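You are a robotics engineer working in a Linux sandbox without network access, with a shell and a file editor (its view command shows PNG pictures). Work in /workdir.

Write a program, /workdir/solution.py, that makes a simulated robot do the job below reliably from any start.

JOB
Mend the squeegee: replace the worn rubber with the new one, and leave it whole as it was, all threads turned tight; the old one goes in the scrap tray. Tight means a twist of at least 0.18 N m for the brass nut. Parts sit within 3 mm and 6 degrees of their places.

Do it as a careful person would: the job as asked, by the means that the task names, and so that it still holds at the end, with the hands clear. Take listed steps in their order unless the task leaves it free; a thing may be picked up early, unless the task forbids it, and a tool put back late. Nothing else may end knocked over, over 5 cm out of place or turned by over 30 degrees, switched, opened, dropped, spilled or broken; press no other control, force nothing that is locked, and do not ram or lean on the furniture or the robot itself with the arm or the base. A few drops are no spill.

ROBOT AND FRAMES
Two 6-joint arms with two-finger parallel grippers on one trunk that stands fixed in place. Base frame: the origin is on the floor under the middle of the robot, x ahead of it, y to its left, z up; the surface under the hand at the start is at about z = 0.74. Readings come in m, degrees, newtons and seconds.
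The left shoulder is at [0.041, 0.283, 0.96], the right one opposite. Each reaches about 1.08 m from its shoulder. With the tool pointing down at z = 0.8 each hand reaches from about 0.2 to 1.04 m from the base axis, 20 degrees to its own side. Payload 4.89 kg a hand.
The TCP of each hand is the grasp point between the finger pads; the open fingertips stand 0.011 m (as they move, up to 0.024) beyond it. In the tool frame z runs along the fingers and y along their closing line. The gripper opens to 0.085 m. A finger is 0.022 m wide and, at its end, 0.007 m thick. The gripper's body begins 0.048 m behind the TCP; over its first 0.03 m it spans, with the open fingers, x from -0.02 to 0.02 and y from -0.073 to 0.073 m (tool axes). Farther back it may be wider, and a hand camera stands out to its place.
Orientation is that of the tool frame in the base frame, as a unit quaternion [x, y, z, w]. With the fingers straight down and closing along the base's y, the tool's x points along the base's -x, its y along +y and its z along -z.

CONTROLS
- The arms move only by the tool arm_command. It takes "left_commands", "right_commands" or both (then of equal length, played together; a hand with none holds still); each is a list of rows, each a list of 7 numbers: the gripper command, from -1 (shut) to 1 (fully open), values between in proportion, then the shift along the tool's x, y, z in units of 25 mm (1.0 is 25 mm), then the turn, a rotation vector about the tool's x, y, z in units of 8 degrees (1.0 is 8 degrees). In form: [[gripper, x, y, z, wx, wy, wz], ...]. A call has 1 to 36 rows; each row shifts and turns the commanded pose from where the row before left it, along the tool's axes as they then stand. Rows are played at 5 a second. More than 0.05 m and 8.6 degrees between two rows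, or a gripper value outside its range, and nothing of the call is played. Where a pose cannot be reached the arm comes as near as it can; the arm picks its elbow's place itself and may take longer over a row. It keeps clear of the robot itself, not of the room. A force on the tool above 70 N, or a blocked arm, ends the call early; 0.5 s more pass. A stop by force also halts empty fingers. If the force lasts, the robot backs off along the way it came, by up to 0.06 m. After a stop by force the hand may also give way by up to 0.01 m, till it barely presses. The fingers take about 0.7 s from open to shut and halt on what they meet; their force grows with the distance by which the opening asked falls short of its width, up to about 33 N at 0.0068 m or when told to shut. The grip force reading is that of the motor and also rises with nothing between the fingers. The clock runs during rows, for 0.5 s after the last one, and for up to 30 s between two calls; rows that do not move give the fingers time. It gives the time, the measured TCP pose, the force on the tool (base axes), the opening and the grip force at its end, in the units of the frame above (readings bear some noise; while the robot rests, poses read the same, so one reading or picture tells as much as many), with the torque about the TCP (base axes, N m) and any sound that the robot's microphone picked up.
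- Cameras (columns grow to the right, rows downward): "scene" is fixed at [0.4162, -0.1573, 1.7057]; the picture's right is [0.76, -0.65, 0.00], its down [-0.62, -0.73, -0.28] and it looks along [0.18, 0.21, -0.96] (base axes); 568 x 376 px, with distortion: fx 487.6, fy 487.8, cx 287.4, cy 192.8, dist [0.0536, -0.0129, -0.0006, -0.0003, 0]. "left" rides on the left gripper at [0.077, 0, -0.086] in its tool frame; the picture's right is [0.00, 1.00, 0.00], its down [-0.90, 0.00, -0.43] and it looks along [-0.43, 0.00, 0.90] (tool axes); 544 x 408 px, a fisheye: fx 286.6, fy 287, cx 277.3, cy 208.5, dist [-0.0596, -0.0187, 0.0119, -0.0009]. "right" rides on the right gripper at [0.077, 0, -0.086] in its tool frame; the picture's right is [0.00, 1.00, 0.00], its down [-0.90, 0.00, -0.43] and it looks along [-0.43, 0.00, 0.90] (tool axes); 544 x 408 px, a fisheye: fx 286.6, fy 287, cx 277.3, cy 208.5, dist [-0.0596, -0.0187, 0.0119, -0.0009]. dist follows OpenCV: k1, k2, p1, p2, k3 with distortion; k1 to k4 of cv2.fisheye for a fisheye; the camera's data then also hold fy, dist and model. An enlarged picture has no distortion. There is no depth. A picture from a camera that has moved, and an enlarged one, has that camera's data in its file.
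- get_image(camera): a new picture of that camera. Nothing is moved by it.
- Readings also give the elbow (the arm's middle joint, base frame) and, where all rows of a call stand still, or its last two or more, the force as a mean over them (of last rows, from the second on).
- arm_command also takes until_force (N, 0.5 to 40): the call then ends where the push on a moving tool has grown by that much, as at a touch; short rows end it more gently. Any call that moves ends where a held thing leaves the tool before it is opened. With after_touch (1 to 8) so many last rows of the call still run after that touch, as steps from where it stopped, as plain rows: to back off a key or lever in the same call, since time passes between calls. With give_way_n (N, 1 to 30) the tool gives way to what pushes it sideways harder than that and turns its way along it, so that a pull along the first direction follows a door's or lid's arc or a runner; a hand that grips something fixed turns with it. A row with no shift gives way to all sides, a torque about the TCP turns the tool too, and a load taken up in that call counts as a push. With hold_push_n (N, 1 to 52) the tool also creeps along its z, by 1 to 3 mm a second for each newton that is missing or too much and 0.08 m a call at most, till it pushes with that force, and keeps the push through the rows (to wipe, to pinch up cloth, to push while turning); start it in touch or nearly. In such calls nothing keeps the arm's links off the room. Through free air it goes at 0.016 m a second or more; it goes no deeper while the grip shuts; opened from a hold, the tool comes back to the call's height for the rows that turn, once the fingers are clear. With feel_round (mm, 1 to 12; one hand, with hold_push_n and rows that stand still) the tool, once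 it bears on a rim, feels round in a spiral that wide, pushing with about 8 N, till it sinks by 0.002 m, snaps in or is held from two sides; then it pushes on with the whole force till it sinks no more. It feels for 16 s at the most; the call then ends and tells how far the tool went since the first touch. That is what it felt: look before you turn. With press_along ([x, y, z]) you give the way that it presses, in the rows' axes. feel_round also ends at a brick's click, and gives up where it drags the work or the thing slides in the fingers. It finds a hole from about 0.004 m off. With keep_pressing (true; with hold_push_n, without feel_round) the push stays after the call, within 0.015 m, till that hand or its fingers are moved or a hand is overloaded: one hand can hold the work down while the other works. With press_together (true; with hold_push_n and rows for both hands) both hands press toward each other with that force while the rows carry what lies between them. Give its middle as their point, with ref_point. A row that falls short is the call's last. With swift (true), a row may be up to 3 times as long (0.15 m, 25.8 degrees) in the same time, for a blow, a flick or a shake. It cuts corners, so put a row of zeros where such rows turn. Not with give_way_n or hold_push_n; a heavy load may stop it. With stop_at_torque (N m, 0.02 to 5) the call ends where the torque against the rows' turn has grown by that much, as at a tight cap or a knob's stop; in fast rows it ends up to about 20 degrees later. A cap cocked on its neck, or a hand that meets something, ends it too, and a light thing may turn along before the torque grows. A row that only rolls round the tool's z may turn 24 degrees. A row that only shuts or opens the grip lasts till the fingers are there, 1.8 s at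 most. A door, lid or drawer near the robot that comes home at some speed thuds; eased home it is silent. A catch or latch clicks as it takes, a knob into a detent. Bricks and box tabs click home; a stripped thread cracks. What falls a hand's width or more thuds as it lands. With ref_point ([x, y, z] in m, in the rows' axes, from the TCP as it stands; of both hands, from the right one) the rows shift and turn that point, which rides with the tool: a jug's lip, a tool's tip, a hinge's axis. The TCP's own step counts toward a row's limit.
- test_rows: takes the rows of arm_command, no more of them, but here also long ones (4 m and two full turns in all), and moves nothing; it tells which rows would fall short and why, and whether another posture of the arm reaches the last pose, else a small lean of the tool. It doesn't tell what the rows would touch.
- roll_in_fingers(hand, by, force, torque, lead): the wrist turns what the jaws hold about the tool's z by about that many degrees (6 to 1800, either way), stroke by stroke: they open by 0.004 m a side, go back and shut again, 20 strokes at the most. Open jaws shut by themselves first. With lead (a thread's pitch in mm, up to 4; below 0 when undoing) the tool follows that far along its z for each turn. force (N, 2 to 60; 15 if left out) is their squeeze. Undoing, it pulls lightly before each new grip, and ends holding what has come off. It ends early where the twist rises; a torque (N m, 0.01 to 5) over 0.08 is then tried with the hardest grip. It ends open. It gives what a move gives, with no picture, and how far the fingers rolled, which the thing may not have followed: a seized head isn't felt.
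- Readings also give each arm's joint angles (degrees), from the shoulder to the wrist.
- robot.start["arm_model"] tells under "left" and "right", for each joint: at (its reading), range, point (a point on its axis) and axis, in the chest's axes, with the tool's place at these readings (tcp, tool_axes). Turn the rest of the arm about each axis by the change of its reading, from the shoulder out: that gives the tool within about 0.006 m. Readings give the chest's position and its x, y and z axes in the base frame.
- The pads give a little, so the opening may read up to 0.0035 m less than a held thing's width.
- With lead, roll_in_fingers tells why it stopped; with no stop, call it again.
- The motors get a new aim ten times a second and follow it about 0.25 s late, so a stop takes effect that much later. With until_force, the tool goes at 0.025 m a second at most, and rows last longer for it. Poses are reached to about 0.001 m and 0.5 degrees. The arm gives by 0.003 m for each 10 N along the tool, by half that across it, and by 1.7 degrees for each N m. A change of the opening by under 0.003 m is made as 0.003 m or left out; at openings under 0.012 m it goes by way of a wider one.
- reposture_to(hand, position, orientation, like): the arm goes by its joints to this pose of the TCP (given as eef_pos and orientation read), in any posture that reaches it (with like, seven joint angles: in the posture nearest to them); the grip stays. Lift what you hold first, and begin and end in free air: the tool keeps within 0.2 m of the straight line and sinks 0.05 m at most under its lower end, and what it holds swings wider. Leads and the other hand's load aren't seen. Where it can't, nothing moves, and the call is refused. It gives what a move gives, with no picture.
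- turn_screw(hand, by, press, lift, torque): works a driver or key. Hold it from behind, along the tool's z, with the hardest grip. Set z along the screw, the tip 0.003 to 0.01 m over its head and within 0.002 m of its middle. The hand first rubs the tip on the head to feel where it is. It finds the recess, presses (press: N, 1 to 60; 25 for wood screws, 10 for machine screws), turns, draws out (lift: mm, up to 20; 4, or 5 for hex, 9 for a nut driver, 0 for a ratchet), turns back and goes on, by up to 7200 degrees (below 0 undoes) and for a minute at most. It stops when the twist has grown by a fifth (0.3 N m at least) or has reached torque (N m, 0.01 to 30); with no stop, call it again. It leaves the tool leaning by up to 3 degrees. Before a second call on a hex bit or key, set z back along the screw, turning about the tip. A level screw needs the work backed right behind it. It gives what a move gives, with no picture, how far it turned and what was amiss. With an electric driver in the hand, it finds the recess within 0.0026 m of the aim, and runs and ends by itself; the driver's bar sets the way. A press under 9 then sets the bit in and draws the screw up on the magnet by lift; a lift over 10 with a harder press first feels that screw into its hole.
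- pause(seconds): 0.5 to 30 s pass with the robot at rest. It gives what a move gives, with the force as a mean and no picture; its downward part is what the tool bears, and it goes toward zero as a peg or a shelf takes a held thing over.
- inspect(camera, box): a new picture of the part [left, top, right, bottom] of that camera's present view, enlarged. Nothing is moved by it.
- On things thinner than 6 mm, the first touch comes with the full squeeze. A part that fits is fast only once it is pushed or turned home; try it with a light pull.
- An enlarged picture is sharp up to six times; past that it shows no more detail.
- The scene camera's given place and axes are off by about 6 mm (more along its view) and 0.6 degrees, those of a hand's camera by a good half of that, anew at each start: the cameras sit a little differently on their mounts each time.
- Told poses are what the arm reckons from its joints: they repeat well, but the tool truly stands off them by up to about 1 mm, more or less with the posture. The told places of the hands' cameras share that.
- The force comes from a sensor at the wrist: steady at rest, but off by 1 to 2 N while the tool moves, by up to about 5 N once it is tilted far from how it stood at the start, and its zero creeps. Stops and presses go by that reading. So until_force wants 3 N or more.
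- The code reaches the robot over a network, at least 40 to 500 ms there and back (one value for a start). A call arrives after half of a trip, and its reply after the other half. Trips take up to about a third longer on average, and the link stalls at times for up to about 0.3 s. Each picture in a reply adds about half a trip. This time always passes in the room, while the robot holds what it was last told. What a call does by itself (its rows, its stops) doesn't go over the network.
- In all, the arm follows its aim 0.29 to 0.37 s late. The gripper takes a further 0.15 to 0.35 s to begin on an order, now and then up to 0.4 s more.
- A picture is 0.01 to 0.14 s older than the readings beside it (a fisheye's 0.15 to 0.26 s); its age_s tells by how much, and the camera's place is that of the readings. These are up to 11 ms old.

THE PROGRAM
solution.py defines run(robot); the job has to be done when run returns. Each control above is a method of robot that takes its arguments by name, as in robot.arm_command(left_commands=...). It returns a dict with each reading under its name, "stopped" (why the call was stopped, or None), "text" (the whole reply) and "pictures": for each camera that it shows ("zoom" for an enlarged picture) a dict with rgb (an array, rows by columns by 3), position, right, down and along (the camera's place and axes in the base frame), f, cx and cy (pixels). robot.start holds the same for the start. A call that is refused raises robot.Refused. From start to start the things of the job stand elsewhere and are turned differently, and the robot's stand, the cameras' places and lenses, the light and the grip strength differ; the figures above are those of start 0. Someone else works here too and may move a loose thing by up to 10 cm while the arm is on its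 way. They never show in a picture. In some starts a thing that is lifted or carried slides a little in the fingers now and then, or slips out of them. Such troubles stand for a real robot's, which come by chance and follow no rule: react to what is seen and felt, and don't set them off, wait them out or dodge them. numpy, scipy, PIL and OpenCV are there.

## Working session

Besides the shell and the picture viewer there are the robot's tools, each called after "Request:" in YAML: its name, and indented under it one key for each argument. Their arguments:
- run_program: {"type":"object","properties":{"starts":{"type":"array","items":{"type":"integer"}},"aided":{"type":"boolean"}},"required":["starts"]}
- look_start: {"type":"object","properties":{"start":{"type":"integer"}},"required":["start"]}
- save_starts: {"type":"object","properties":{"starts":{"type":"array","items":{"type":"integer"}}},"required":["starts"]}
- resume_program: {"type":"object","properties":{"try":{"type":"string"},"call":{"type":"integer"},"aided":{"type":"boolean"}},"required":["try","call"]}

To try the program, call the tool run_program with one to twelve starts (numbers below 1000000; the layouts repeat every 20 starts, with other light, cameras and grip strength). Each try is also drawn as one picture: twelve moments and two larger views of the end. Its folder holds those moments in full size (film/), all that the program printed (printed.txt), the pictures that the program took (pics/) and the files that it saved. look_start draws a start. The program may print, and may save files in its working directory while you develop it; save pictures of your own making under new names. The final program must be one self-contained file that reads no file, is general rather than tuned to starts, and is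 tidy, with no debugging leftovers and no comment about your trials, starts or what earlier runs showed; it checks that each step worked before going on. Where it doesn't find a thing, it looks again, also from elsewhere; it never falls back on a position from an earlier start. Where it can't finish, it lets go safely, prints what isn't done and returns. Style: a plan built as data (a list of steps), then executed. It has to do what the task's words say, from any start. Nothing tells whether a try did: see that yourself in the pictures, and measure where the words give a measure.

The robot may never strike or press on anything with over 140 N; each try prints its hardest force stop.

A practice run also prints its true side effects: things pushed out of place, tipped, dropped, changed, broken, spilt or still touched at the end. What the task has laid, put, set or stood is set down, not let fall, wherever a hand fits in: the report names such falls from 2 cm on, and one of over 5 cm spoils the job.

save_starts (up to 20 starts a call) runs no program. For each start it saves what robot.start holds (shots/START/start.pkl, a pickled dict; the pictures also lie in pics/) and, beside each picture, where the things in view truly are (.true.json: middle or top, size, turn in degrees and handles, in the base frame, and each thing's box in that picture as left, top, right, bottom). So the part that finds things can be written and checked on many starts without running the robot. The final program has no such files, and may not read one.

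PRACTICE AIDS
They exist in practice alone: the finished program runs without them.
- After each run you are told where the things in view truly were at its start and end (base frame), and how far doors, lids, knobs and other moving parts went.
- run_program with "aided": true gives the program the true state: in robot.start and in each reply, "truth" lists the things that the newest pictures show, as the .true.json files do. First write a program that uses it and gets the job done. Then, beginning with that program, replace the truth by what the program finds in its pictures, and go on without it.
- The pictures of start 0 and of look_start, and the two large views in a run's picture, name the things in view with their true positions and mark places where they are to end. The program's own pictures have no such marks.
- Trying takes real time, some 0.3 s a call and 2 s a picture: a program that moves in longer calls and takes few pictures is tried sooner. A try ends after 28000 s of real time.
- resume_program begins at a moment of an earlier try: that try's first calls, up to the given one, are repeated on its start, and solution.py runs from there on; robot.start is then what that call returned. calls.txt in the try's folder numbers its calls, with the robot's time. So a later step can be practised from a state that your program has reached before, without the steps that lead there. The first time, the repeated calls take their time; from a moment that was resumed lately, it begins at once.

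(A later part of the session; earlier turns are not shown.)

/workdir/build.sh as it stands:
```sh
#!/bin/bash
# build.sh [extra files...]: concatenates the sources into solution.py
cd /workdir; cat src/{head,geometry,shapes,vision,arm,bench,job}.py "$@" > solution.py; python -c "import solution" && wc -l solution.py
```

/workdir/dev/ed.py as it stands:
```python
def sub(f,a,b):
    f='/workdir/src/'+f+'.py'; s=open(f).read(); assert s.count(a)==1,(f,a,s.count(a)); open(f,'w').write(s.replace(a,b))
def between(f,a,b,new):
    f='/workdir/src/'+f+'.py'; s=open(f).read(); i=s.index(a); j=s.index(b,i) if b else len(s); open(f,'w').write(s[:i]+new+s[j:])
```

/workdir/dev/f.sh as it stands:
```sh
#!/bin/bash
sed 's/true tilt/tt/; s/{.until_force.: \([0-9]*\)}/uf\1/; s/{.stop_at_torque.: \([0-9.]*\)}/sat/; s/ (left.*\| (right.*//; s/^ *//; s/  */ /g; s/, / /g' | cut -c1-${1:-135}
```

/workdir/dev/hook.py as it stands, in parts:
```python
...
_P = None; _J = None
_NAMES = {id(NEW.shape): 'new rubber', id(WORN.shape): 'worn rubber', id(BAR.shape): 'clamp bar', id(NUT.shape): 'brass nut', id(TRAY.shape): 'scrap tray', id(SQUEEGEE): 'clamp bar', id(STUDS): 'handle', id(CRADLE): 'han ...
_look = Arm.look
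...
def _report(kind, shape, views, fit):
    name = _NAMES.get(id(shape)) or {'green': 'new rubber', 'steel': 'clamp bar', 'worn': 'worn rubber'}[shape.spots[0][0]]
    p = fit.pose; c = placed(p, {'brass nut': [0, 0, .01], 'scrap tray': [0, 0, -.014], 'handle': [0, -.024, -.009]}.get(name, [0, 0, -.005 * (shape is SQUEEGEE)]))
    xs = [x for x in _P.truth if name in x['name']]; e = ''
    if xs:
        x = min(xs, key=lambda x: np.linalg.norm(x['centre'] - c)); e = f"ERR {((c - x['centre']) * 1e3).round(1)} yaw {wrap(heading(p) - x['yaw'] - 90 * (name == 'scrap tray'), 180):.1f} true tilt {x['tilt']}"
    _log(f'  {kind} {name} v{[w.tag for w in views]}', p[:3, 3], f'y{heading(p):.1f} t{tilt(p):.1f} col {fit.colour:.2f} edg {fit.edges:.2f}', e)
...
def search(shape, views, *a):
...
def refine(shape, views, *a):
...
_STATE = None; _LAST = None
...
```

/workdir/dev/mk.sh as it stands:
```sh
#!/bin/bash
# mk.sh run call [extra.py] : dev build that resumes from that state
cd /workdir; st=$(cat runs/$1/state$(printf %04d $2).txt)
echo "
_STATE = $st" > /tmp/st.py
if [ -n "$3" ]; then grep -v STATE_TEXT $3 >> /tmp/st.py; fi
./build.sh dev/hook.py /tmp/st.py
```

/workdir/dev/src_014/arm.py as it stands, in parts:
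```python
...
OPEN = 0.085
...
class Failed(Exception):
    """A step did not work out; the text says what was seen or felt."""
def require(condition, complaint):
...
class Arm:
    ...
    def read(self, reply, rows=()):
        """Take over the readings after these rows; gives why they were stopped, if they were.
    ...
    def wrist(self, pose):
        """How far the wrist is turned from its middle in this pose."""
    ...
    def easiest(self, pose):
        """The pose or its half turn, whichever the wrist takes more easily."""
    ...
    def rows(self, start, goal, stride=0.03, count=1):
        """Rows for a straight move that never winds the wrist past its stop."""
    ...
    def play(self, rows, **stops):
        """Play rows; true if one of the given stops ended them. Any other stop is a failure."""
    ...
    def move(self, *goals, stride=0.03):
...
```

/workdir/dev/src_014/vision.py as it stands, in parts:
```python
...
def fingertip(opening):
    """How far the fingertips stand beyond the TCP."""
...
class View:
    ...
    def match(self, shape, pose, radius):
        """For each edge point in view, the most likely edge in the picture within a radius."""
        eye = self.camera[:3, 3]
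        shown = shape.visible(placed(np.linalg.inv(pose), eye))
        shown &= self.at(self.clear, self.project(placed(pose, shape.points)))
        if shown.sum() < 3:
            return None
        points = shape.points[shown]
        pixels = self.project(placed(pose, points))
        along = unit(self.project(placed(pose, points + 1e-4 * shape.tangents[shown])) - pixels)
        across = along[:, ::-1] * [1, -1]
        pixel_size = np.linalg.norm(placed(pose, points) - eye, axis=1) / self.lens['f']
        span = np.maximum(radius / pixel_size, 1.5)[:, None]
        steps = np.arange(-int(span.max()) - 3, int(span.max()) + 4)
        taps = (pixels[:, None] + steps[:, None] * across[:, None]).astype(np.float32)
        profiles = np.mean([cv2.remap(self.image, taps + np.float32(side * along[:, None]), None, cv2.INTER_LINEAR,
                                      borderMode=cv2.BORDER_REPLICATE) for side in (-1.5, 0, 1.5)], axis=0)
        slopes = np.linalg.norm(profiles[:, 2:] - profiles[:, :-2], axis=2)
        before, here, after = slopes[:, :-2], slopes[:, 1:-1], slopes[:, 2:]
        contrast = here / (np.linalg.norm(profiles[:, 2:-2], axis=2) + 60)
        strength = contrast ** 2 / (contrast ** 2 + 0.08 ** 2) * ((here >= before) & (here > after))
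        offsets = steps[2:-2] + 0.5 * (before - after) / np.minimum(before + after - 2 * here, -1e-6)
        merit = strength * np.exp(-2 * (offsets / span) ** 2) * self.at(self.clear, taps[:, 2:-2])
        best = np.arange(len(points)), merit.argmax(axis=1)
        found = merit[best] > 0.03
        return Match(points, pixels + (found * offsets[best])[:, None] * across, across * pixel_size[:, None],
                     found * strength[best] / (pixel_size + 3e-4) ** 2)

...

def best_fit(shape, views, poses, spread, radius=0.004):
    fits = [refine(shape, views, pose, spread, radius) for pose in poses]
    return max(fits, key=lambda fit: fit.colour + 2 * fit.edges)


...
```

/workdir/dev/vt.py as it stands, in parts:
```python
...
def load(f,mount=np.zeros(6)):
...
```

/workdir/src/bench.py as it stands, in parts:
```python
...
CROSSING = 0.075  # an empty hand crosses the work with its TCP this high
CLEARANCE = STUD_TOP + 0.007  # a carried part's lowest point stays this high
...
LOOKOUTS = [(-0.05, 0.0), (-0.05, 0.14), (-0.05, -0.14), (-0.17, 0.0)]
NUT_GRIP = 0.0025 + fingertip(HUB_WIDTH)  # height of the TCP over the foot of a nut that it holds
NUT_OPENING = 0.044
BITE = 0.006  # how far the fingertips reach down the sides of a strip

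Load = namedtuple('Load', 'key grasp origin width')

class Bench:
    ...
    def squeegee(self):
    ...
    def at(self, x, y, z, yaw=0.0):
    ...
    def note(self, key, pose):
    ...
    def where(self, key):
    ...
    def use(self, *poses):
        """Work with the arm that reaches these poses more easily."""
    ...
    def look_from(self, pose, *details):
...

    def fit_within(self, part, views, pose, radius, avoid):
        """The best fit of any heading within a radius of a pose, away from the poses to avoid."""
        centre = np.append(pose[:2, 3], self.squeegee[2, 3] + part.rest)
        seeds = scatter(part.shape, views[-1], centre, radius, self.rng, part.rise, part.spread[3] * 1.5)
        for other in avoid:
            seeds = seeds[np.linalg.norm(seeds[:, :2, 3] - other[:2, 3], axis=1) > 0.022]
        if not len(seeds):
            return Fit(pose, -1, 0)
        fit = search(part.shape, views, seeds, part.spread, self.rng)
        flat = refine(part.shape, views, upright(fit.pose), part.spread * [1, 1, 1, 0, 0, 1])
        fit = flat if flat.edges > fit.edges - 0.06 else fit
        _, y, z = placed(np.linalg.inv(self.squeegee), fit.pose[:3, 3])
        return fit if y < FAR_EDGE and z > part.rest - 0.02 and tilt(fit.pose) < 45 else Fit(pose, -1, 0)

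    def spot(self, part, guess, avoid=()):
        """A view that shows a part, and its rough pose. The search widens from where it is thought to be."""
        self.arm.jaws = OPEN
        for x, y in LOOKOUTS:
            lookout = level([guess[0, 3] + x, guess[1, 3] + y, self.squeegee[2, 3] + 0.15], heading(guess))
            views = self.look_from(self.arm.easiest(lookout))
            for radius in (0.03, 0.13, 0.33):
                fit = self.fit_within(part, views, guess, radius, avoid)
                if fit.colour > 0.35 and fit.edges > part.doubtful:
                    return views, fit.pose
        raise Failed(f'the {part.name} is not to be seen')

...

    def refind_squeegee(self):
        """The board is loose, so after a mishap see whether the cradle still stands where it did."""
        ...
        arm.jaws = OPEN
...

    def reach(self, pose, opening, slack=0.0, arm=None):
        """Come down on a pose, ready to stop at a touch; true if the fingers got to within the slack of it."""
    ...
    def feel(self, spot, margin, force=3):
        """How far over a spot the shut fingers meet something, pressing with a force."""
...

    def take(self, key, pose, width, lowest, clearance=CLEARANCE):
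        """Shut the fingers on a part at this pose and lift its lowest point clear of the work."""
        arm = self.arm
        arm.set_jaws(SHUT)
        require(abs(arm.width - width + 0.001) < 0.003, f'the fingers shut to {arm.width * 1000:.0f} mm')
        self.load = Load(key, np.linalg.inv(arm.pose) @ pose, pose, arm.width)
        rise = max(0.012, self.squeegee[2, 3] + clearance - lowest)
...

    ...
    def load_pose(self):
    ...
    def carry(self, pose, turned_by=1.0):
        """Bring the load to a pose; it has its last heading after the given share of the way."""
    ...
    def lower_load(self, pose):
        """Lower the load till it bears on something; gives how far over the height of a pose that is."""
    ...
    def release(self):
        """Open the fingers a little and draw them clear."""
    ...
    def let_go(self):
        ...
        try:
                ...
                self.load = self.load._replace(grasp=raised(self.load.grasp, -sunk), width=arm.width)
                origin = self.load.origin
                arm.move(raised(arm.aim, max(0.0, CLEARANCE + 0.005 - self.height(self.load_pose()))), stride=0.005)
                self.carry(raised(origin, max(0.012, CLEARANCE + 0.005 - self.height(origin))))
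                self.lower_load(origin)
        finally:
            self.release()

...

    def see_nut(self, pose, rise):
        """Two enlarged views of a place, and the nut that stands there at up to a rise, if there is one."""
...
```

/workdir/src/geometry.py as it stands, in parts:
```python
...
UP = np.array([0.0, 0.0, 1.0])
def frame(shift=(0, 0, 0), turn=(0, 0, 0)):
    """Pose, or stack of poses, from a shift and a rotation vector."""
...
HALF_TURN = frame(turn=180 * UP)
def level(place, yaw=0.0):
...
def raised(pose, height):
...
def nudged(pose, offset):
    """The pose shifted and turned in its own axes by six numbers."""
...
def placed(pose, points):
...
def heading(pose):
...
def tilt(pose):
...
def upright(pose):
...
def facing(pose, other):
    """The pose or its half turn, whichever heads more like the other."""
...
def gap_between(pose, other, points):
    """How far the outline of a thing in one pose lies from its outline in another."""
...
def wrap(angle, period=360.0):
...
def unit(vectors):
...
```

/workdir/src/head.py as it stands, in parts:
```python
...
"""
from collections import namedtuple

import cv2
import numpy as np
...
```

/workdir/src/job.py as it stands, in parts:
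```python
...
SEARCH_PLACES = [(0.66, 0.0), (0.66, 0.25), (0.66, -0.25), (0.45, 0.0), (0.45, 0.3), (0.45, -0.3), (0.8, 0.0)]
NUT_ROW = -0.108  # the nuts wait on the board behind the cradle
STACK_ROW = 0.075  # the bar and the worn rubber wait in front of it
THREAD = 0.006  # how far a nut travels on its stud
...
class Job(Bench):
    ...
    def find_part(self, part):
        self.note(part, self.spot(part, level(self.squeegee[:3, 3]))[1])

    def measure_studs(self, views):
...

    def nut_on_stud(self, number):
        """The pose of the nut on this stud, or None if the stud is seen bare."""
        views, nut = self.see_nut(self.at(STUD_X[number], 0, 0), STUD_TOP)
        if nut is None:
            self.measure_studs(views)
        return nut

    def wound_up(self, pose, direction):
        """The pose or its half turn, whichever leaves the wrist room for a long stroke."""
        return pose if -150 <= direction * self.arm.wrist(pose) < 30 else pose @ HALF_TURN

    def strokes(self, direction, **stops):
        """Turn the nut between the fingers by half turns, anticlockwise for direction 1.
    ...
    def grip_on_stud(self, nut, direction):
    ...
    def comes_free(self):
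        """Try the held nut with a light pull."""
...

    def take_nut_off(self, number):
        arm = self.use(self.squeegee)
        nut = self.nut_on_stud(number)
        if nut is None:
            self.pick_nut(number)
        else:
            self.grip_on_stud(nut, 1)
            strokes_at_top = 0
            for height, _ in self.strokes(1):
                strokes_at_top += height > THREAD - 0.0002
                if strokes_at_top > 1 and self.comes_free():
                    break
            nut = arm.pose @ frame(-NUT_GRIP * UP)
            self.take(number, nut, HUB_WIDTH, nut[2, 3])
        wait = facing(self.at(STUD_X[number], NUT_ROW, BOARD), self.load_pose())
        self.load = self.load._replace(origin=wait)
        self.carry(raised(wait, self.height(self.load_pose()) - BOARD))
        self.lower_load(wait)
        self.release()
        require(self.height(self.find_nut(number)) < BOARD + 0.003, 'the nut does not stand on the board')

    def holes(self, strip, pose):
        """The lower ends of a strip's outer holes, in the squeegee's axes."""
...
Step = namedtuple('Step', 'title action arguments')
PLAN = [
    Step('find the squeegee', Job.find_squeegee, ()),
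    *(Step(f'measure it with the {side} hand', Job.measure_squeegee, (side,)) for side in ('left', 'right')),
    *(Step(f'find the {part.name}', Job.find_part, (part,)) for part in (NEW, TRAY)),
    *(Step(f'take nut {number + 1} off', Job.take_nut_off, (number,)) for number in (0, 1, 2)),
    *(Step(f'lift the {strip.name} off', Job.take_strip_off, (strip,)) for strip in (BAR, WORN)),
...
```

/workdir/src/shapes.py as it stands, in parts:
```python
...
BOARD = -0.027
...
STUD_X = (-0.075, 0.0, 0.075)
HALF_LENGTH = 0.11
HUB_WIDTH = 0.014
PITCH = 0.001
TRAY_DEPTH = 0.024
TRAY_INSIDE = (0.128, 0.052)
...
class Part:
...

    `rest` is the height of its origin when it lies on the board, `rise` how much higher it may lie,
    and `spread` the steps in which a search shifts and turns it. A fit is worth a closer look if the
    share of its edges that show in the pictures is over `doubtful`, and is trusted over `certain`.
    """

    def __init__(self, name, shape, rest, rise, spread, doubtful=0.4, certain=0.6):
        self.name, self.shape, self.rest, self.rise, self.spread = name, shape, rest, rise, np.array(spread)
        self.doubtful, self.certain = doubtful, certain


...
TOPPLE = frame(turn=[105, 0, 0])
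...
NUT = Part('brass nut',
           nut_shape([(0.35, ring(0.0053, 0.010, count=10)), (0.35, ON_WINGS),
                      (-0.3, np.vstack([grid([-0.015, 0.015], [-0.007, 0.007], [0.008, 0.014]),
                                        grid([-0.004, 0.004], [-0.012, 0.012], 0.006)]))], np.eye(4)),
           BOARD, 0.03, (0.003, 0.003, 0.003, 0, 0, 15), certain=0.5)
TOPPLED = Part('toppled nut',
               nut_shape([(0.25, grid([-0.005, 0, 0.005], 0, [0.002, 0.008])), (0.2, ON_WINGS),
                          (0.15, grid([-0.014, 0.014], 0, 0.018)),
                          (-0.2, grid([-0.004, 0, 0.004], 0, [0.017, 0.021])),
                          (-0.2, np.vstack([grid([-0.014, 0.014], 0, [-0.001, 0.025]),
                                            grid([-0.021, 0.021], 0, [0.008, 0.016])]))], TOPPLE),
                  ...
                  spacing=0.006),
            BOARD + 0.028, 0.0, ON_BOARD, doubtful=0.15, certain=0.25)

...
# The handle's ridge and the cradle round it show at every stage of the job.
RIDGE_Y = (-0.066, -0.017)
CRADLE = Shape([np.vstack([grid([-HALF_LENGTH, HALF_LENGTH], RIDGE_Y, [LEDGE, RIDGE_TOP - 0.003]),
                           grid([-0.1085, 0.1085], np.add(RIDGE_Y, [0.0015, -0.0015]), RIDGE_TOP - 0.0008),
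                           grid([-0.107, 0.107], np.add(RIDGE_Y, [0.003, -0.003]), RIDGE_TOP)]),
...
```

```bash
cd /workdir && python - <<'E'
exec(open('dev/ed.py').read())
sub('vision','''def best_fit(shape, views, poses, spread, radius=0.004):
    fits = [refine(shape, views, pose, spread, radius) for pose in poses]
    return max(fits, key=lambda fit: fit.colour + 2 * fit.edges)
''','''def merit(fit):
    return fit.colour + 2 * fit.edges


def best_fit(shape, views, poses, spread, radius=0.004):
    return max((refine(shape, views, pose, spread, radius) for pose in poses), key=merit)
''')
sub('vision','''        merit = strength * np.exp(-2 * (offsets / span) ** 2) * self.at(self.clear, taps[:, 2:-2])
        best = np.arange(len(points)), merit.argmax(axis=1)
        found = merit[best] > 0.03
''','''        chance = strength * np.exp(-2 * (offsets / span) ** 2) * self.at(self.clear, taps[:, 2:-2])
        best = np.arange(len(points)), chance.argmax(axis=1)
        found = chance[best] > 0.03
''')
sub('shapes','''    `rest` is the height of its origin when it lies on the board, `rise` how much higher it may lie,
    and `spread` the steps in which a search shifts and turns it. A fit is worth a closer look if the
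    share of its edges that show in the pictures is over `doubtful`, and is trusted over `certain`.
''','''    `rest` is the height of its origin when it lies on the board, `rise` how much higher it may lie,
    and `spread` the steps in which a search shifts and turns it. A fit is worth a closer look if the
    share of its edges that show in the pictures is over `doubtful`, and is trusted at half as much again.
''')
sub('shapes','''doubtful=0.4, certain=0.6):
        self.name, self.shape, self.rest, self.rise, self.spread = name, shape, rest, rise, np.array(spread)
        self.doubtful, self.certain = doubtful, certain
''','''doubtful=0.4):
        self.name, self.shape, self.rest, self.rise, self.spread = name, shape, rest, rise, np.array(spread)
        self.doubtful, self.certain = doubtful, 1.5 * doubtful
''')
s=open('src/shapes.py').read().replace(', certain=0.5)',')').replace('doubtful=0.15, certain=0.25','doubtful=0.16').replace('HUB_WIDTH = 0.014\n','HUB_WIDTH = 0.014\nWING_SPAN = 0.033\n'); open('src/shapes.py','w').write(s)
between('bench','    def spot(','    def refind_squeegee(','''    def sightings(self, guess, *forms, avoid=()):
        """Views that seem to show a part in one of its forms, with its rough pose. The search widens from a guess."""
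        for x, y in LOOKOUTS:
            self.arm.jaws = OPEN
            lookout = level([guess[0, 3] + x, guess[1, 3] + y, self.squeegee[2, 3] + 0.15], heading(guess))
            views = self.look_from(self.arm.easiest(lookout))
            for radius in (0.03, 0.13, 0.33):
                fit = max((self.fit_within(form, views, guess, radius, avoid) for form in forms), key=merit)
                if fit.colour > 0.35 and fit.edges > forms[0].doubtful:
                    yield views, fit.pose
        raise Failed(f'the {forms[0].name} is not to be seen')

    def locate(self, part):
        """The pose of a part that fits two views well, or three fairly well."""
        for views, pose in self.sightings(self.where(part), part):
            for count, turn in enumerate((25, -25, 70)):
                above = raised(upright(pose), max(0.085, CROSSING - self.height(pose)))
                views = views[-1:] + self.look_from(self.arm.easiest(above) @ frame(turn=turn * UP))
                fit = self.fit_within(part, views, pose, 0.04)
                if fit.colour < 0.35:
                    break
                repeated = count > 0 and gap_between(pose, fit.pose, part.shape.points) < 0.003
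                pose = fit.pose
                if fit.edges > (part.doubtful if repeated else part.certain):
                    self.note(part, pose)
                    return pose

''')
sub('bench','pose, radius, avoid):','pose, radius, avoid=()):')
between('bench','    def see_nut(',None,'''    def see_nut(self, pose):
        """Two enlarged views of a place, and the nut that stands or lies there, if there is one."""
        self.arm.jaws = NUT_OPENING
        above = self.arm.easiest(raised(upright(pose), CROSSING - self.height(pose)))
        views = [self.look_from(above @ frame([x, 0, 0]), pose[:3, 3] + 0.01 * UP)[1] for x in (0.06, -0.01)]
        seeds = frame(pose[:3, 3] + self.rng.uniform(-0.013, 0.013, (12000, 3)),
                      self.rng.uniform(-180, 180, (12000, 1)) * UP)
        for form, turn, least in ((NUT, np.eye(4), 0.45), (TOPPLED, TOPPLE, 0.75)):
            leaned = nudged(seeds, self.rng.normal(size=(len(seeds), 6)) * form.spread)
            fit = search(form.shape, views, leaned, form.spread / 2, self.rng)
            if fit.colour > least and fit.edges > 0.75:
                return views, fit.pose @ turn
        return views, None

    def find_nut(self, number):
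        """The pose of a loose nut: the one left under this number, or else one that no other number claims."""
        others = [self.where(other) for other in range(len(STUD_X)) if other != number]
        guesses = (pose for _, pose in self.sightings(self.where(number), NUT, TOPPLED, avoid=others))
        for guess in chain([self.where(number)], guesses):
            nut = self.see_nut(guess)[1]
            if nut is not None and all(np.linalg.norm((nut - other)[:2, 3]) > 0.008 for other in others):
                self.note(number, nut)
                return nut

    def fetch_nut(self, number, nut):
        """Take a stray nut across its wing tips and bring it to its waiting place.

        A toppled nut is first laid there with its top toward the robot. From there it is stood up:
        the hand leans over till the nut tips onto its foot by itself.
        """
        arm, wait = self.arm, self.at(STUD_X[number], NUT_ROW, BOARD, 90)
        grip = level(placed(nut, 0.015 * UP), heading(nut) + 90)
        grip = grip if grip[:3, 0] @ nut[:3, 2] < 0 else grip @ HALF_TURN
        angle = wrap(heading(wait) - heading(grip))
        if 45 < tilt(nut) < 125 and abs(angle) < 70 and np.linalg.norm((nut - wait)[:2, 3]) < 0.01:
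            grip = grip @ frame(turn=[0, 90 - tilt(nut), 0]) @ frame([0.005, 0, 0])
            end = wait @ frame(turn=[0, -70, 0])
        else:
            turn = frame(turn=np.clip(angle, -120, 120) * UP)
            grip = min(grip, grip @ HALF_TURN, key=lambda way: max(abs(arm.wrist(way)), abs(arm.wrist(way @ turn))))
            end = grip @ turn
        lowest = placed(nut, NUT.shape.points)[:, 2].min()
        self.reach(grip @ frame((fingertip(WING_SPAN) + lowest - grip[2, 3] - 0.002) * UP), WING_SPAN + 0.01)
        arm.move(arm.aim @ frame(0.0015 * UP))
        self.take(number, nut, WING_SPAN, lowest, CLEARANCE + 0.008)
        goal = end @ self.load.grasp
        goal[:3, 3] = wait[:3, 3] + (goal[2, 3] - placed(goal, NUT.shape.points)[:, 2].min()) * UP
        self.carry(raised(goal, CLEARANCE + 0.008 - BOARD))
        self.lower_load(goal)
        self.release()

    def waiting_nut(self, number):
        """The pose of a loose nut, after seeing to it that it stands on the board behind the cradle."""
        for _ in range(4):
            nut = self.find_nut(number)
            x, y, z = self.places[number][:3, 3]
            if tilt(nut) < 45 and abs(z - BOARD) < 0.003 and abs(y - NUT_ROW) < 0.009 and abs(x) < HALF_LENGTH:
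                return raised(nut, BOARD - z)
            self.fetch_nut(number, nut)
        raise Failed('the nut does not stand on the board')

    def pick_nut(self, number):
        nut = self.waiting_nut(number)
        if not self.reach(self.arm.easiest(raised(nut, NUT_GRIP)), 0.026, slack=0.002):
            self.fetch_nut(number, nut)
            raise Failed('the nut was boxed in')
        passes_others = abs(self.places[number][0, 3] - STUD_X[number]) > 0.03
        self.take(number, nut, HUB_WIDTH, nut[2, 3], CLEARANCE + 0.008 * passes_others)
''')
sub('bench','''BITE = 0.006''','''NUT_ROW = -0.108  # the nuts wait on the board behind the cradle
BITE = 0.006''')
sub('job','''NUT_ROW = -0.108  # the nuts wait on the board behind the cradle
STACK_ROW = 0.075  # the bar and the worn rubber wait in front of it''','''STACK_ROW = 0.075  # the bar and the worn rubber wait in front of the cradle''')
sub('head','from collections import namedtuple\n','from collections import namedtuple\nfrom itertools import chain\n')
sub('job','self.spot(part, level(self.squeegee[:3, 3]))[1])','next(self.sightings(level(self.squeegee[:3, 3]), part))[1])')
between('job','    def nut_on_stud(','    def wound_up(','''    def nut_on_stud(self, number):
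        """The pose of the nut on this stud, or None if the stud is seen bare."""
        stud = self.at(STUD_X[number], 0, 0)
        views, nut = self.see_nut(stud)
        if nut is not None and tilt(nut) < 45 and np.linalg.norm((nut - stud)[:2, 3]) < 0.009:
            return nut
        self.measure_studs(views)
        return None

''')
between('job','    def take_nut_off(','    def holes(','''    def take_nut_off(self, number):
        arm = self.use(self.squeegee)
        nut = self.nut_on_stud(number)
        if nut is not None:
            self.grip_on_stud(nut, 1)
            strokes_at_top = 0
            for height, _ in self.strokes(1):
                strokes_at_top += height > THREAD - 0.0002
                if strokes_at_top > 1 and self.comes_free():
                    break
            nut = arm.pose @ frame(-NUT_GRIP * UP)
            wait = facing(self.at(STUD_X[number], NUT_ROW, BOARD), nut)
            self.take(number, nut, HUB_WIDTH, nut[2, 3], home=wait)
            self.carry(raised(wait, self.height(self.load_pose()) - BOARD))
            self.lower_load(wait)
            self.release()
        self.waiting_nut(number)

''')
sub('bench','''    def take(self, key, pose, width, lowest, clearance=CLEARANCE):
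        """Shut the fingers on a part at this pose and lift its lowest point clear of the work."""
''','''    def take(self, key, pose, width, lowest, clearance=CLEARANCE, home=None):
        """Shut the fingers on a part at this pose and lift its lowest point clear of the work.

        If the step fails, the part is put back where it was, or at its home if one is given.
        """
''')
sub('bench','@ pose, pose, arm.width)','@ pose, pose if home is None else home, arm.width)')
sub('bench',"'key grasp origin width'","'key grasp home width'")
sub('bench','''                origin = self.load.origin
''','''                home = self.load.home
''')
sub('bench','''                self.carry(raised(origin, max(0.012, CLEARANCE + 0.005 - self.height(origin))))
                self.lower_load(origin)
''','''                self.carry(raised(home, max(0.012, CLEARANCE + 0.005 - self.height(home))))
                self.lower_load(home)
''')
E
sed -i "s/id(NUT.shape): 'brass nut',/id(NUT.shape): 'brass nut', id(TOPPLED.shape): 'brass nut',/; s/p = fit.pose; c = placed/p = fit.pose @ (TOPPLE if shape is TOPPLED.shape else np.eye(4)); c = placed/" dev/hook.py
grep -n "^==" runs/016_start16/log.txt; cat > dev/e7.py <<'E'

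_STATE['title'] = 'wait 0'
def _wait(job, n):
    job.use(job.squeegee); job.waiting_nut(n)
PLAN[:] = [Step(f'wait {n}', _wait, (n,)) for n in range(3)]
E
for s in 4 9 13 16; do ls runs/016_start$s | grep state | tail -1; done
```

```text
1:== find the squeegee (call 0, 0s)
5:== measure it with the left hand (call 3, 6s)
25:== measure it with the right hand (call 20, 41s)
45:== drop 0 (call 37, 84s)
86:== drop 1 (call 80, 209s)
126:== drop 2 (call 122, 324s)
166:== views (call 164, 443s)
179:== withdraw (call 184, 469s)
state0172.txt
state0172.txt
state0172.txt
state0184.txt
```

```bash
cd /workdir && dev/mk.sh 016_start16 184 dev/e7.py
```

```text
1370 solution.py
```

Request:
resume_program:
  try: "016_start16"
  call: 184
  aided: true

```text
start 16: the program ran to its end; ended at 667 s after 91 calls; force stops 0; side effects: none; picture: runs/017_start16/film.png
truly, at the start (base frame, m): new rubber middle [0.681, -0.155, 0.764], turned 0.0 degrees; clamp bar middle [0.679, 0.06, 0.774], turned -90.0 degrees; brass nut middle [0.679, 0.135, 0.789], turned -90.0 degrees; brass nut middle [0.679, 0.06, 0.789], turned -90.0 degrees; brass nut middle [0.679, -0.015, 0.789], turned -90.0 degrees; worn rubber middle [0.689, 0.06, 0.764], turned -90.0 degrees; scrap top [0.681, 0.3, 0.756], turned -90.0 degrees; scrap tray middle [0.681, 0.3, 0.766], turned -90.0 degrees; number two stencil middle [0.446, 0.45, 0.748], turned -94.0 degrees; squeegee handle middle [0.655, 0.06, 0.77], turned -90.0 degrees; mending board middle [0.681, 0.06, 0.752], turned -90.0 degrees; squeegee leaflet middle [0.951, 0.036, 0.873], turned -90.0 degrees
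truly, at the end (base frame, m): new rubber middle [0.681, -0.155, 0.764], turned 0.0 degrees; clamp bar middle [0.678, 0.059, 0.774], turned -90.0 degrees; brass nut middle [0.581, 0.134, 0.762], turned 44.0 degrees; brass nut middle [0.582, 0.044, 0.759], turned -149.0 degrees; brass nut middle [0.589, -0.009, 0.76], turned 71.0 degrees; worn rubber middle [0.688, 0.059, 0.764], turned -90.0 degrees; scrap top [0.681, 0.3, 0.756], turned -90.0 degrees; number two stencil middle [0.446, 0.45, 0.748], turned -94.0 degrees; scrap tray middle [0.681, 0.3, 0.766], turned -90.0 degrees; red t-shirt middle [0.51, -0.637, 0.766], its own corners (two of the hem, then the upper outer ends) [[0.502, -0.655, 0.741], [0.561, -0.621, 0.741], [0.597, -0.599, 0.745], [0.437, -0.703, 0.741]], the middle of its top edge [0.625, -0.637, 0.741], 24% lying open; letter a stencil middle [0.686, 0.59, 0.748], turned -178.0 degrees
wait 0: the left hand was stopped: stopped in row 1 (left hand): the held thing left the tool; the commanded pose is now the measured one
wait 0: the fingers shut to 0 mm
wait 0: the fingers shut to 0 mm
wait 0: the fingers shut to 0 mm
wait 0: the fingers shut to 0 mm
Not done: wait 0; wait 1; wait 2
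```

```bash
cd /workdir && cat runs/017_start16/log.txt | grep -v "^  refine" | bash dev/f.sh 150 | head -62
```

```text
== wait 0 (call 0 470s)
.1 473s l n8 [0.6795 0.0749 0.8533] y-90.0 t0.1 w 0.0442 f [0.0 -0.4 0.0] tz 0.0 
.4 475s l n4 [0.6789 0.1449 0.8542] y-90.0 t0.2 w 0.0442 f [-0.5 -1.0 -0.1] tz 0.0 
search brass nut v[1 2] [0.7141 0.1245 0.7882] y-147.2 t0.0 col 0.02 edg 0.27 ERR [133.1 -9.5 36.2] yaw -11.2 tt 0
search brass nut v[1 2] [0.699 0.1571 0.7861] y36.9 t122.4 col -0.14 edg 0.32 ERR [119.7 14.8 18.8] yaw -7.1 tt 0
.7 480s l n5 [0.6289 0.1352 0.9285] y-90.0 t0.2 w 0.0851 f [0.1 -0.6 0.3] tz 0.0 
search brass nut v[3] [0.7082 0.154 0.751 ] y-41.6 t0.0 col -0.32 edg 0.31 ERR [127.2 20. -1. ] yaw -85.6 tt 0
search brass nut v[3] [0.7063 0.1578 0.7666] y83.8 t118.2 col -0.09 edg 0.44 ERR [128.2 15.5 -0.2] yaw 39.8 tt 0
search brass nut v[3] [ 0.5885 -0.0052 0.7555] y-112.9 t0.0 col 0.46 edg 0.30 ERR [-0.5 3.8 5.5] yaw -3.9 tt 132
search brass nut v[3] [0.583 0.0316 0.759 ] y-134.5 t114.3 col 0.79 edg 0.59 ERR [-1.5 -2. -3.1] yaw -1.5 tt 115
.9 487s l n19 [0.6246 0.0745 0.8541] y45.0 t0.1 w 0.0445 f [0.0 -0.5 0.2] tz 0.0 
.12 490s l n4 [0.5765 0.0241 0.8534] y45.6 t0.2 w 0.0445 f [0.1 -0.6 0.3] tz 0.0 
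search brass nut v[4 5] [0.5821 0.0426 0.7376] y52.1 t0.0 col 0.58 edg 0.36 ERR [ 4.1 2.6 -10.4] yaw 5.1 tt 115
search brass nut v[4 5] [0.5847 0.0332 0.7623] y-132.5 t115.1 col 0.81 edg 0.87 ERR [-0.1 -0.7 0. ] yaw 0.5 tt 115
.15 496s l n14 [0.5745 0.0421 0.8535] y-42.2 t0.1 w 0.0445 f [0.1 0.1 0.6] tz 0.01 
.16 501s l n18 [0.5747 0.0418 0.7849] y-42.7 t0.1 w 0.0445 f [-0.2 -0.3 0.3] tz 0.0 uf4 
.17 502s l n4 [0.5747 0.0417 0.7844] y-42.7 t0.1 w 0.0445 f [-0.6 -0.3 0.5] tz 0.0 uf4 STOP2
.18 504s l n3 [0.5747 0.0417 0.7854] y-42.7 t0.1 w 0.0445 f [0.2 -0.6 0.7] tz 0.0 
.19 505s l n1 [0.5749 0.0411 0.7889] y-42.7 t0.5 w 0.0 f [-0.9 -1.3 2.0] tz 0.0 STOP1
!! FAILED Failed('the left hand was stopped: stopped in row 1
== let go and look again (call 19 505s)
.20 507s l n1 [0.5751 0.0412 0.7883] y-42.7 t0.4 w 0.0122 f [0.3 -0.8 0.3] tz 0.01 
.21 509s l n4 [0.5747 0.041 0.8236] y-42.7 t0.4 w 0.0122 f [0.5 -1.2 -0.5] tz -0.02 
.22 511s l n9 [0.6588 0.0602 0.9186] y0.2 t0.3 w 0.0851 f [-0.5 -0.4 0.2] tz -0.03 
search handle v[6] [0.6778 0.059 0.7784] y-89.8 t0.0 col 0.82 edg 0.42 ERR [-0.2 -0.1 -0.6] yaw 0.2 tt 0
.24 516s l n14 [0.6575 0.0587 0.8677] y-89.7 t0.1 w 0.0851 f [0.0 -0.8 0.1] tz 0.0 
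search handle v[6 7] [0.6781 0.059 0.7784] y-89.9 t0.0 col 0.82 edg 0.43 ERR [ 0.1 -0. -0.6] yaw 0.1 tt 0
== wait 0 (call 25 516s)
.26 523s l n20 [0.6254 0.0774 0.8532] y47.2 t0.1 w 0.0448 f [0.4 -0.6 0.5] tz 0.01 
.29 526s l n5 [0.5777 0.0259 0.8532] y47.6 t0.3 w 0.0448 f [0.3 -0.7 0.2] tz 0.01 
search brass nut v[8 9] [0.5806 0.0383 0.7482] y4.2 t0.0 col 0.50 edg 0.42 ERR [ 0.6 -3.7 -0.8] yaw -44.8 tt 90
search brass nut v[8 9] [0.5873 0.0356 0.7583] y-130.6 t89.9 col 0.98 edg 0.94 ERR [-0.3 0.1 -0.7] yaw 0.4 tt 90
.32 532s l n14 [0.5763 0.0458 0.8534] y-40.9 t0.0 w 0.0448 f [-0.1 -0.9 0.0] tz 0.01 
.33 537s l n18 [0.5766 0.0454 0.7857] y-40.9 t0.1 w 0.0448 f [-1.0 -1.3 2.2] tz 0.03 uf4 
.34 538s l n5 [0.5767 0.0455 0.7856] y-40.4 t0.1 w 0.0419 f [0.6 -0.3 0.1] tz 0.0 uf4 STOP3
.35 540s l n3 [0.5767 0.0452 0.7868] y-40.5 t0.2 w 0.0419 f [0.9 -0.7 0.1] tz 0.01 
.36 542s l n1 [0.577 0.0452 0.7891] y-40.5 t0.3 w 0.0 f [-0.9 -0.1 5.2] tz -0.01 
!! FAILED Failed('the fingers shut to 0 mm')
== let go and look again (call 36 542s)
.37 544s l n1 [0.577 0.0451 0.7892] y-40.5 t0.2 w 0.0122 f [0.1 -0.8 0.0] tz 0.0 
.38 546s l n4 [0.5762 0.0458 0.8219] y-40.5 t0.2 w 0.0122 f [0.7 -0.3 0.4] tz -0.01 
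.39 549s l n9 [0.659 0.0598 0.9173] y0.2 t0.2 w 0.0848 f [0.7 -0.9 -0.2] tz -0.02 
search handle v[10] [0.6782 0.0593 0.7784] y-89.8 t0.0 col 0.82 edg 0.46 ERR [ 0.2 0.2 -0.6] yaw 0.2 tt 0
.41 554s l n14 [0.6584 0.0588 0.8687] y-89.6 t0.3 w 0.0848 f [-0.1 -1.4 0.8] tz 0.02 
search handle v[10 11] [0.6783 0.0593 0.7784] y-89.7 t0.0 col 0.82 edg 0.48 ERR [ 0.3 0.1 -0.6] yaw 0.3 tt 0
== wait 0 (call 42 554s)
.43 561s l n20 [0.6266 0.0807 0.854 ] y49.2 t0.1 w 0.0442 f [0.2 -1.0 0.3] tz 0.0 
.46 563s l n4 [0.5803 0.0277 0.8539] y49.7 t0.1 w 0.0442 f [0.4 -0.8 0.1] tz 0.0 
search brass nut v[12 13] [0.586 0.0431 0.7515] y76.6 t0.0 col 0.53 edg 0.40 ERR [ 4. -0.9 2.5] yaw 45.6 tt 90
search brass nut v[12 13] [0.587 0.0355 0.7578] y-149.1 t86.5 col 0.99 edg 0.92 ERR [-0.2 -0.1 -0.6] yaw -0.1 tt 90
.49 570s l n16 [0.5792 0.0482 0.8539] y-59.0 t0.3 w 0.0442 f [-0.1 -0.2 -0.4] tz -0.01 
.50 575s l n18 [0.579 0.0479 0.7893] y-58.9 t0.3 w 0.0442 f [-0.7 -0.4 0.7] tz 0.01 uf4 STOP18
.51 576s l n3 [0.5792 0.0478 0.7914] y-59.0 t0.3 w 0.0442 f [0.3 -0.2 0.3] tz -0.01 
.52 578s l n1 [0.5794 0.0478 0.7915] y-59.0 t0.3 w 0.0 f [-0.3 0.3 0.1] tz -0.01 
!! FAILED Failed('the fingers shut to 0 mm')
== let go and look again (call 52 578s)
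.53 580s l n1 [0.5794 0.0477 0.7915] y-59.0 t0.3 w 0.0122 f [-0.5 0.3 0.0] tz 0.0 
.54 582s l n4 [0.5795 0.0475 0.8255] y-59.0 t0.3 w 0.0122 f [0.3 -0.1 -0.4] tz -0.02 
.55 585s l n11 [0.6581 0.0596 0.9183] y0.1 t0.3 w 0.0851 f [-0.3 -0.2 -0.3] tz -0.01 
search handle v[14] [0.6781 0.0594 0.7784] y-89.9 t0.0 col 0.83 edg 0.40 ERR [ 0.1 0.3 -0.6] yaw 0.1 tt 0
.57 590s l n14 [0.6586 0.0599 0.868 ] y-90.0 t0.0 w 0.0851 f [0.2 -1.0 0.1] tz 0.0 
search handle v[14 15] [0.6784 0.06 0.7784] y-89.8 t0.0 col 0.84 edg 0.43 ERR [ 0.4 0.9 -0.6] yaw 0.2 tt 0
```

```bash
cd /workdir && python - <<'E'
exec(open('dev/ed.py').read())
between('bench','    def fetch_nut(','    def pick_nut(','''    def drag_nut(self, number, nut, shift):
        """Slide a toppled nut over the board under the fingertips."""
        arm = self.arm
        self.feel(level(placed(nut, 0.005 * UP), heading(nut)), 0.013)
        arm.play(arm.rows(arm.aim, frame(shift) @ arm.aim, 0.002), hold_push_n=4)
        arm.move(raised(arm.aim, 0.03))
        self.note(number, frame(shift) @ nut)

    def fetch_nut(self, number, nut):
        """Take a stray nut across its wing tips and bring it to its waiting place.

        A toppled nut is first laid there with its top toward the robot. From there it is stood up:
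        the hand leans over till the nut tips onto its foot by itself.
        """
        arm, wait = self.arm, self.at(STUD_X[number], NUT_ROW, BOARD, 90)
        grip = level(placed(nut, 0.015 * UP), heading(nut) + 90)
        grip = grip if grip[:3, 0] @ nut[:3, 2] < 0 else grip @ HALF_TURN
        angle = wrap(heading(wait) - heading(grip))
        if 45 < tilt(nut) < 125 and abs(angle) < 70 and (grip - wait)[:3, 3] @ wait[:3, 0] < 0:
            grip = grip @ frame(turn=[0, 90 - tilt(nut), 0]) @ frame([0.005, 0, 0])
            end = wait @ frame(turn=[0, -70, 0])
        else:
            turn = frame(turn=np.clip(angle, -120, 120) * UP)
            grip = min(grip, grip @ HALF_TURN, key=lambda way: max(abs(arm.wrist(way)), abs(arm.wrist(way @ turn))))
            end = grip @ turn
        lowest = placed(nut, NUT.shape.points)[:, 2].min()
        depth = grip[2, 3] - lowest + 0.002
        require(self.reach(grip @ frame((fingertip(WING_SPAN) - depth) * UP), WING_SPAN + 0.01, slack=depth),
                'the nut is boxed in')
        arm.move(arm.aim @ frame(0.0015 * UP))
        self.take(number, nut, WING_SPAN, lowest, CLEARANCE + 0.008)
        goal = end @ self.load.grasp
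        goal[:3, 3] = wait[:3, 3] + (goal[2, 3] - placed(goal, NUT.shape.points)[:, 2].min()) * UP
        self.carry(raised(goal, CLEARANCE + 0.008 - BOARD))
        self.lower_load(goal)
        self.release()

    def waiting_nut(self, number):
        """The pose of a loose nut, after seeing to it that it stands on the board behind the cradle."""
        for _ in range(5):
            nut = self.find_nut(number)
            x, y, z = self.places[number][:3, 3]
            if tilt(nut) < 45 and abs(z - BOARD) < 0.003 and abs(y - NUT_ROW) < 0.015 and abs(x) < HALF_LENGTH:
                return raised(nut, BOARD - z)
            middle = placed(self.places[number], 0.015 * UP)[:2]
            away = middle - np.clip(middle, *CRADLE_CORNERS)
            if tilt(nut) > 45 and 0 < np.linalg.norm(away) < 0.031:
                self.drag_nut(number, nut, self.squeegee[:3, :2] @ (0.037 * unit(away) - away))
            else:
                self.fetch_nut(number, nut)
        raise Failed('the nut does not stand on the board')

''')
sub('shapes','RIDGE_Y = (-0.066, -0.017)\n','RIDGE_Y = (-0.066, -0.017)\nCRADLE_CORNERS = ((-0.121, -0.078), (0.121, 0.029))\n')
E
dev/mk.sh 016_start16 184 dev/e7.py
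```

```text
1386 solution.py
```

Request:
resume_program:
  try: "016_start16"
  call: 184
  aided: true

```text
start 16: the program ran to its end; ended at 1610 s after 650 calls; force stops 0; side effects: none; picture: runs/018_start16/film.png
truly, at the start (base frame, m): new rubber middle [0.681, -0.155, 0.764], turned 0.0 degrees; clamp bar middle [0.679, 0.06, 0.774], turned -90.0 degrees; brass nut middle [0.679, 0.135, 0.789], turned -90.0 degrees; brass nut middle [0.679, 0.06, 0.789], turned -90.0 degrees; brass nut middle [0.679, -0.015, 0.789], turned -90.0 degrees; worn rubber middle [0.689, 0.06, 0.764], turned -90.0 degrees; scrap top [0.681, 0.3, 0.756], turned -90.0 degrees; scrap tray middle [0.681, 0.3, 0.766], turned -90.0 degrees; number two stencil middle [0.446, 0.45, 0.748], turned -94.0 degrees; squeegee handle middle [0.655, 0.06, 0.77], turned -90.0 degrees; mending board middle [0.681, 0.06, 0.752], turned -90.0 degrees; squeegee leaflet middle [0.951, 0.036, 0.873], turned -90.0 degrees
truly, at the end (base frame, m): new rubber middle [0.681, -0.155, 0.764], turned 0.0 degrees; clamp bar middle [0.678, 0.059, 0.774], turned -90.0 degrees; brass nut middle [0.582, 0.133, 0.762], turned 48.0 degrees; brass nut middle [0.571, -0.009, 0.767], turned 33.0 degrees; brass nut middle [0.571, -0.015, 0.762], turned 99.0 degrees; worn rubber middle [0.688, 0.059, 0.764], turned -90.0 degrees; scrap top [0.681, 0.3, 0.756], turned -90.0 degrees; number two stencil middle [0.446, 0.45, 0.748], turned -94.0 degrees; scrap tray middle [0.681, 0.3, 0.766], turned -90.0 degrees; red t-shirt middle [0.51, -0.637, 0.766], its own corners (two of the hem, then the upper outer ends) [[0.502, -0.655, 0.741], [0.561, -0.621, 0.741], [0.597, -0.599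, 0.745], [0.437, -0.703, 0.741]], the middle of its top edge [0.625, -0.637, 0.741], 24% lying open; letter a stencil middle [0.686, 0.59, 0.748], turned -178.0 degrees
wait 1: the nut does not stand on the board
wait 1: the nut does not stand on the board
wait 2: the brass nut is not to be seen
wait 2: the brass nut is not to be seen
wait 2: the brass nut is not to be seen
wait 2: the brass nut is not to be seen
wait 2: the brass nut is not to be seen
Not done: wait 2
```

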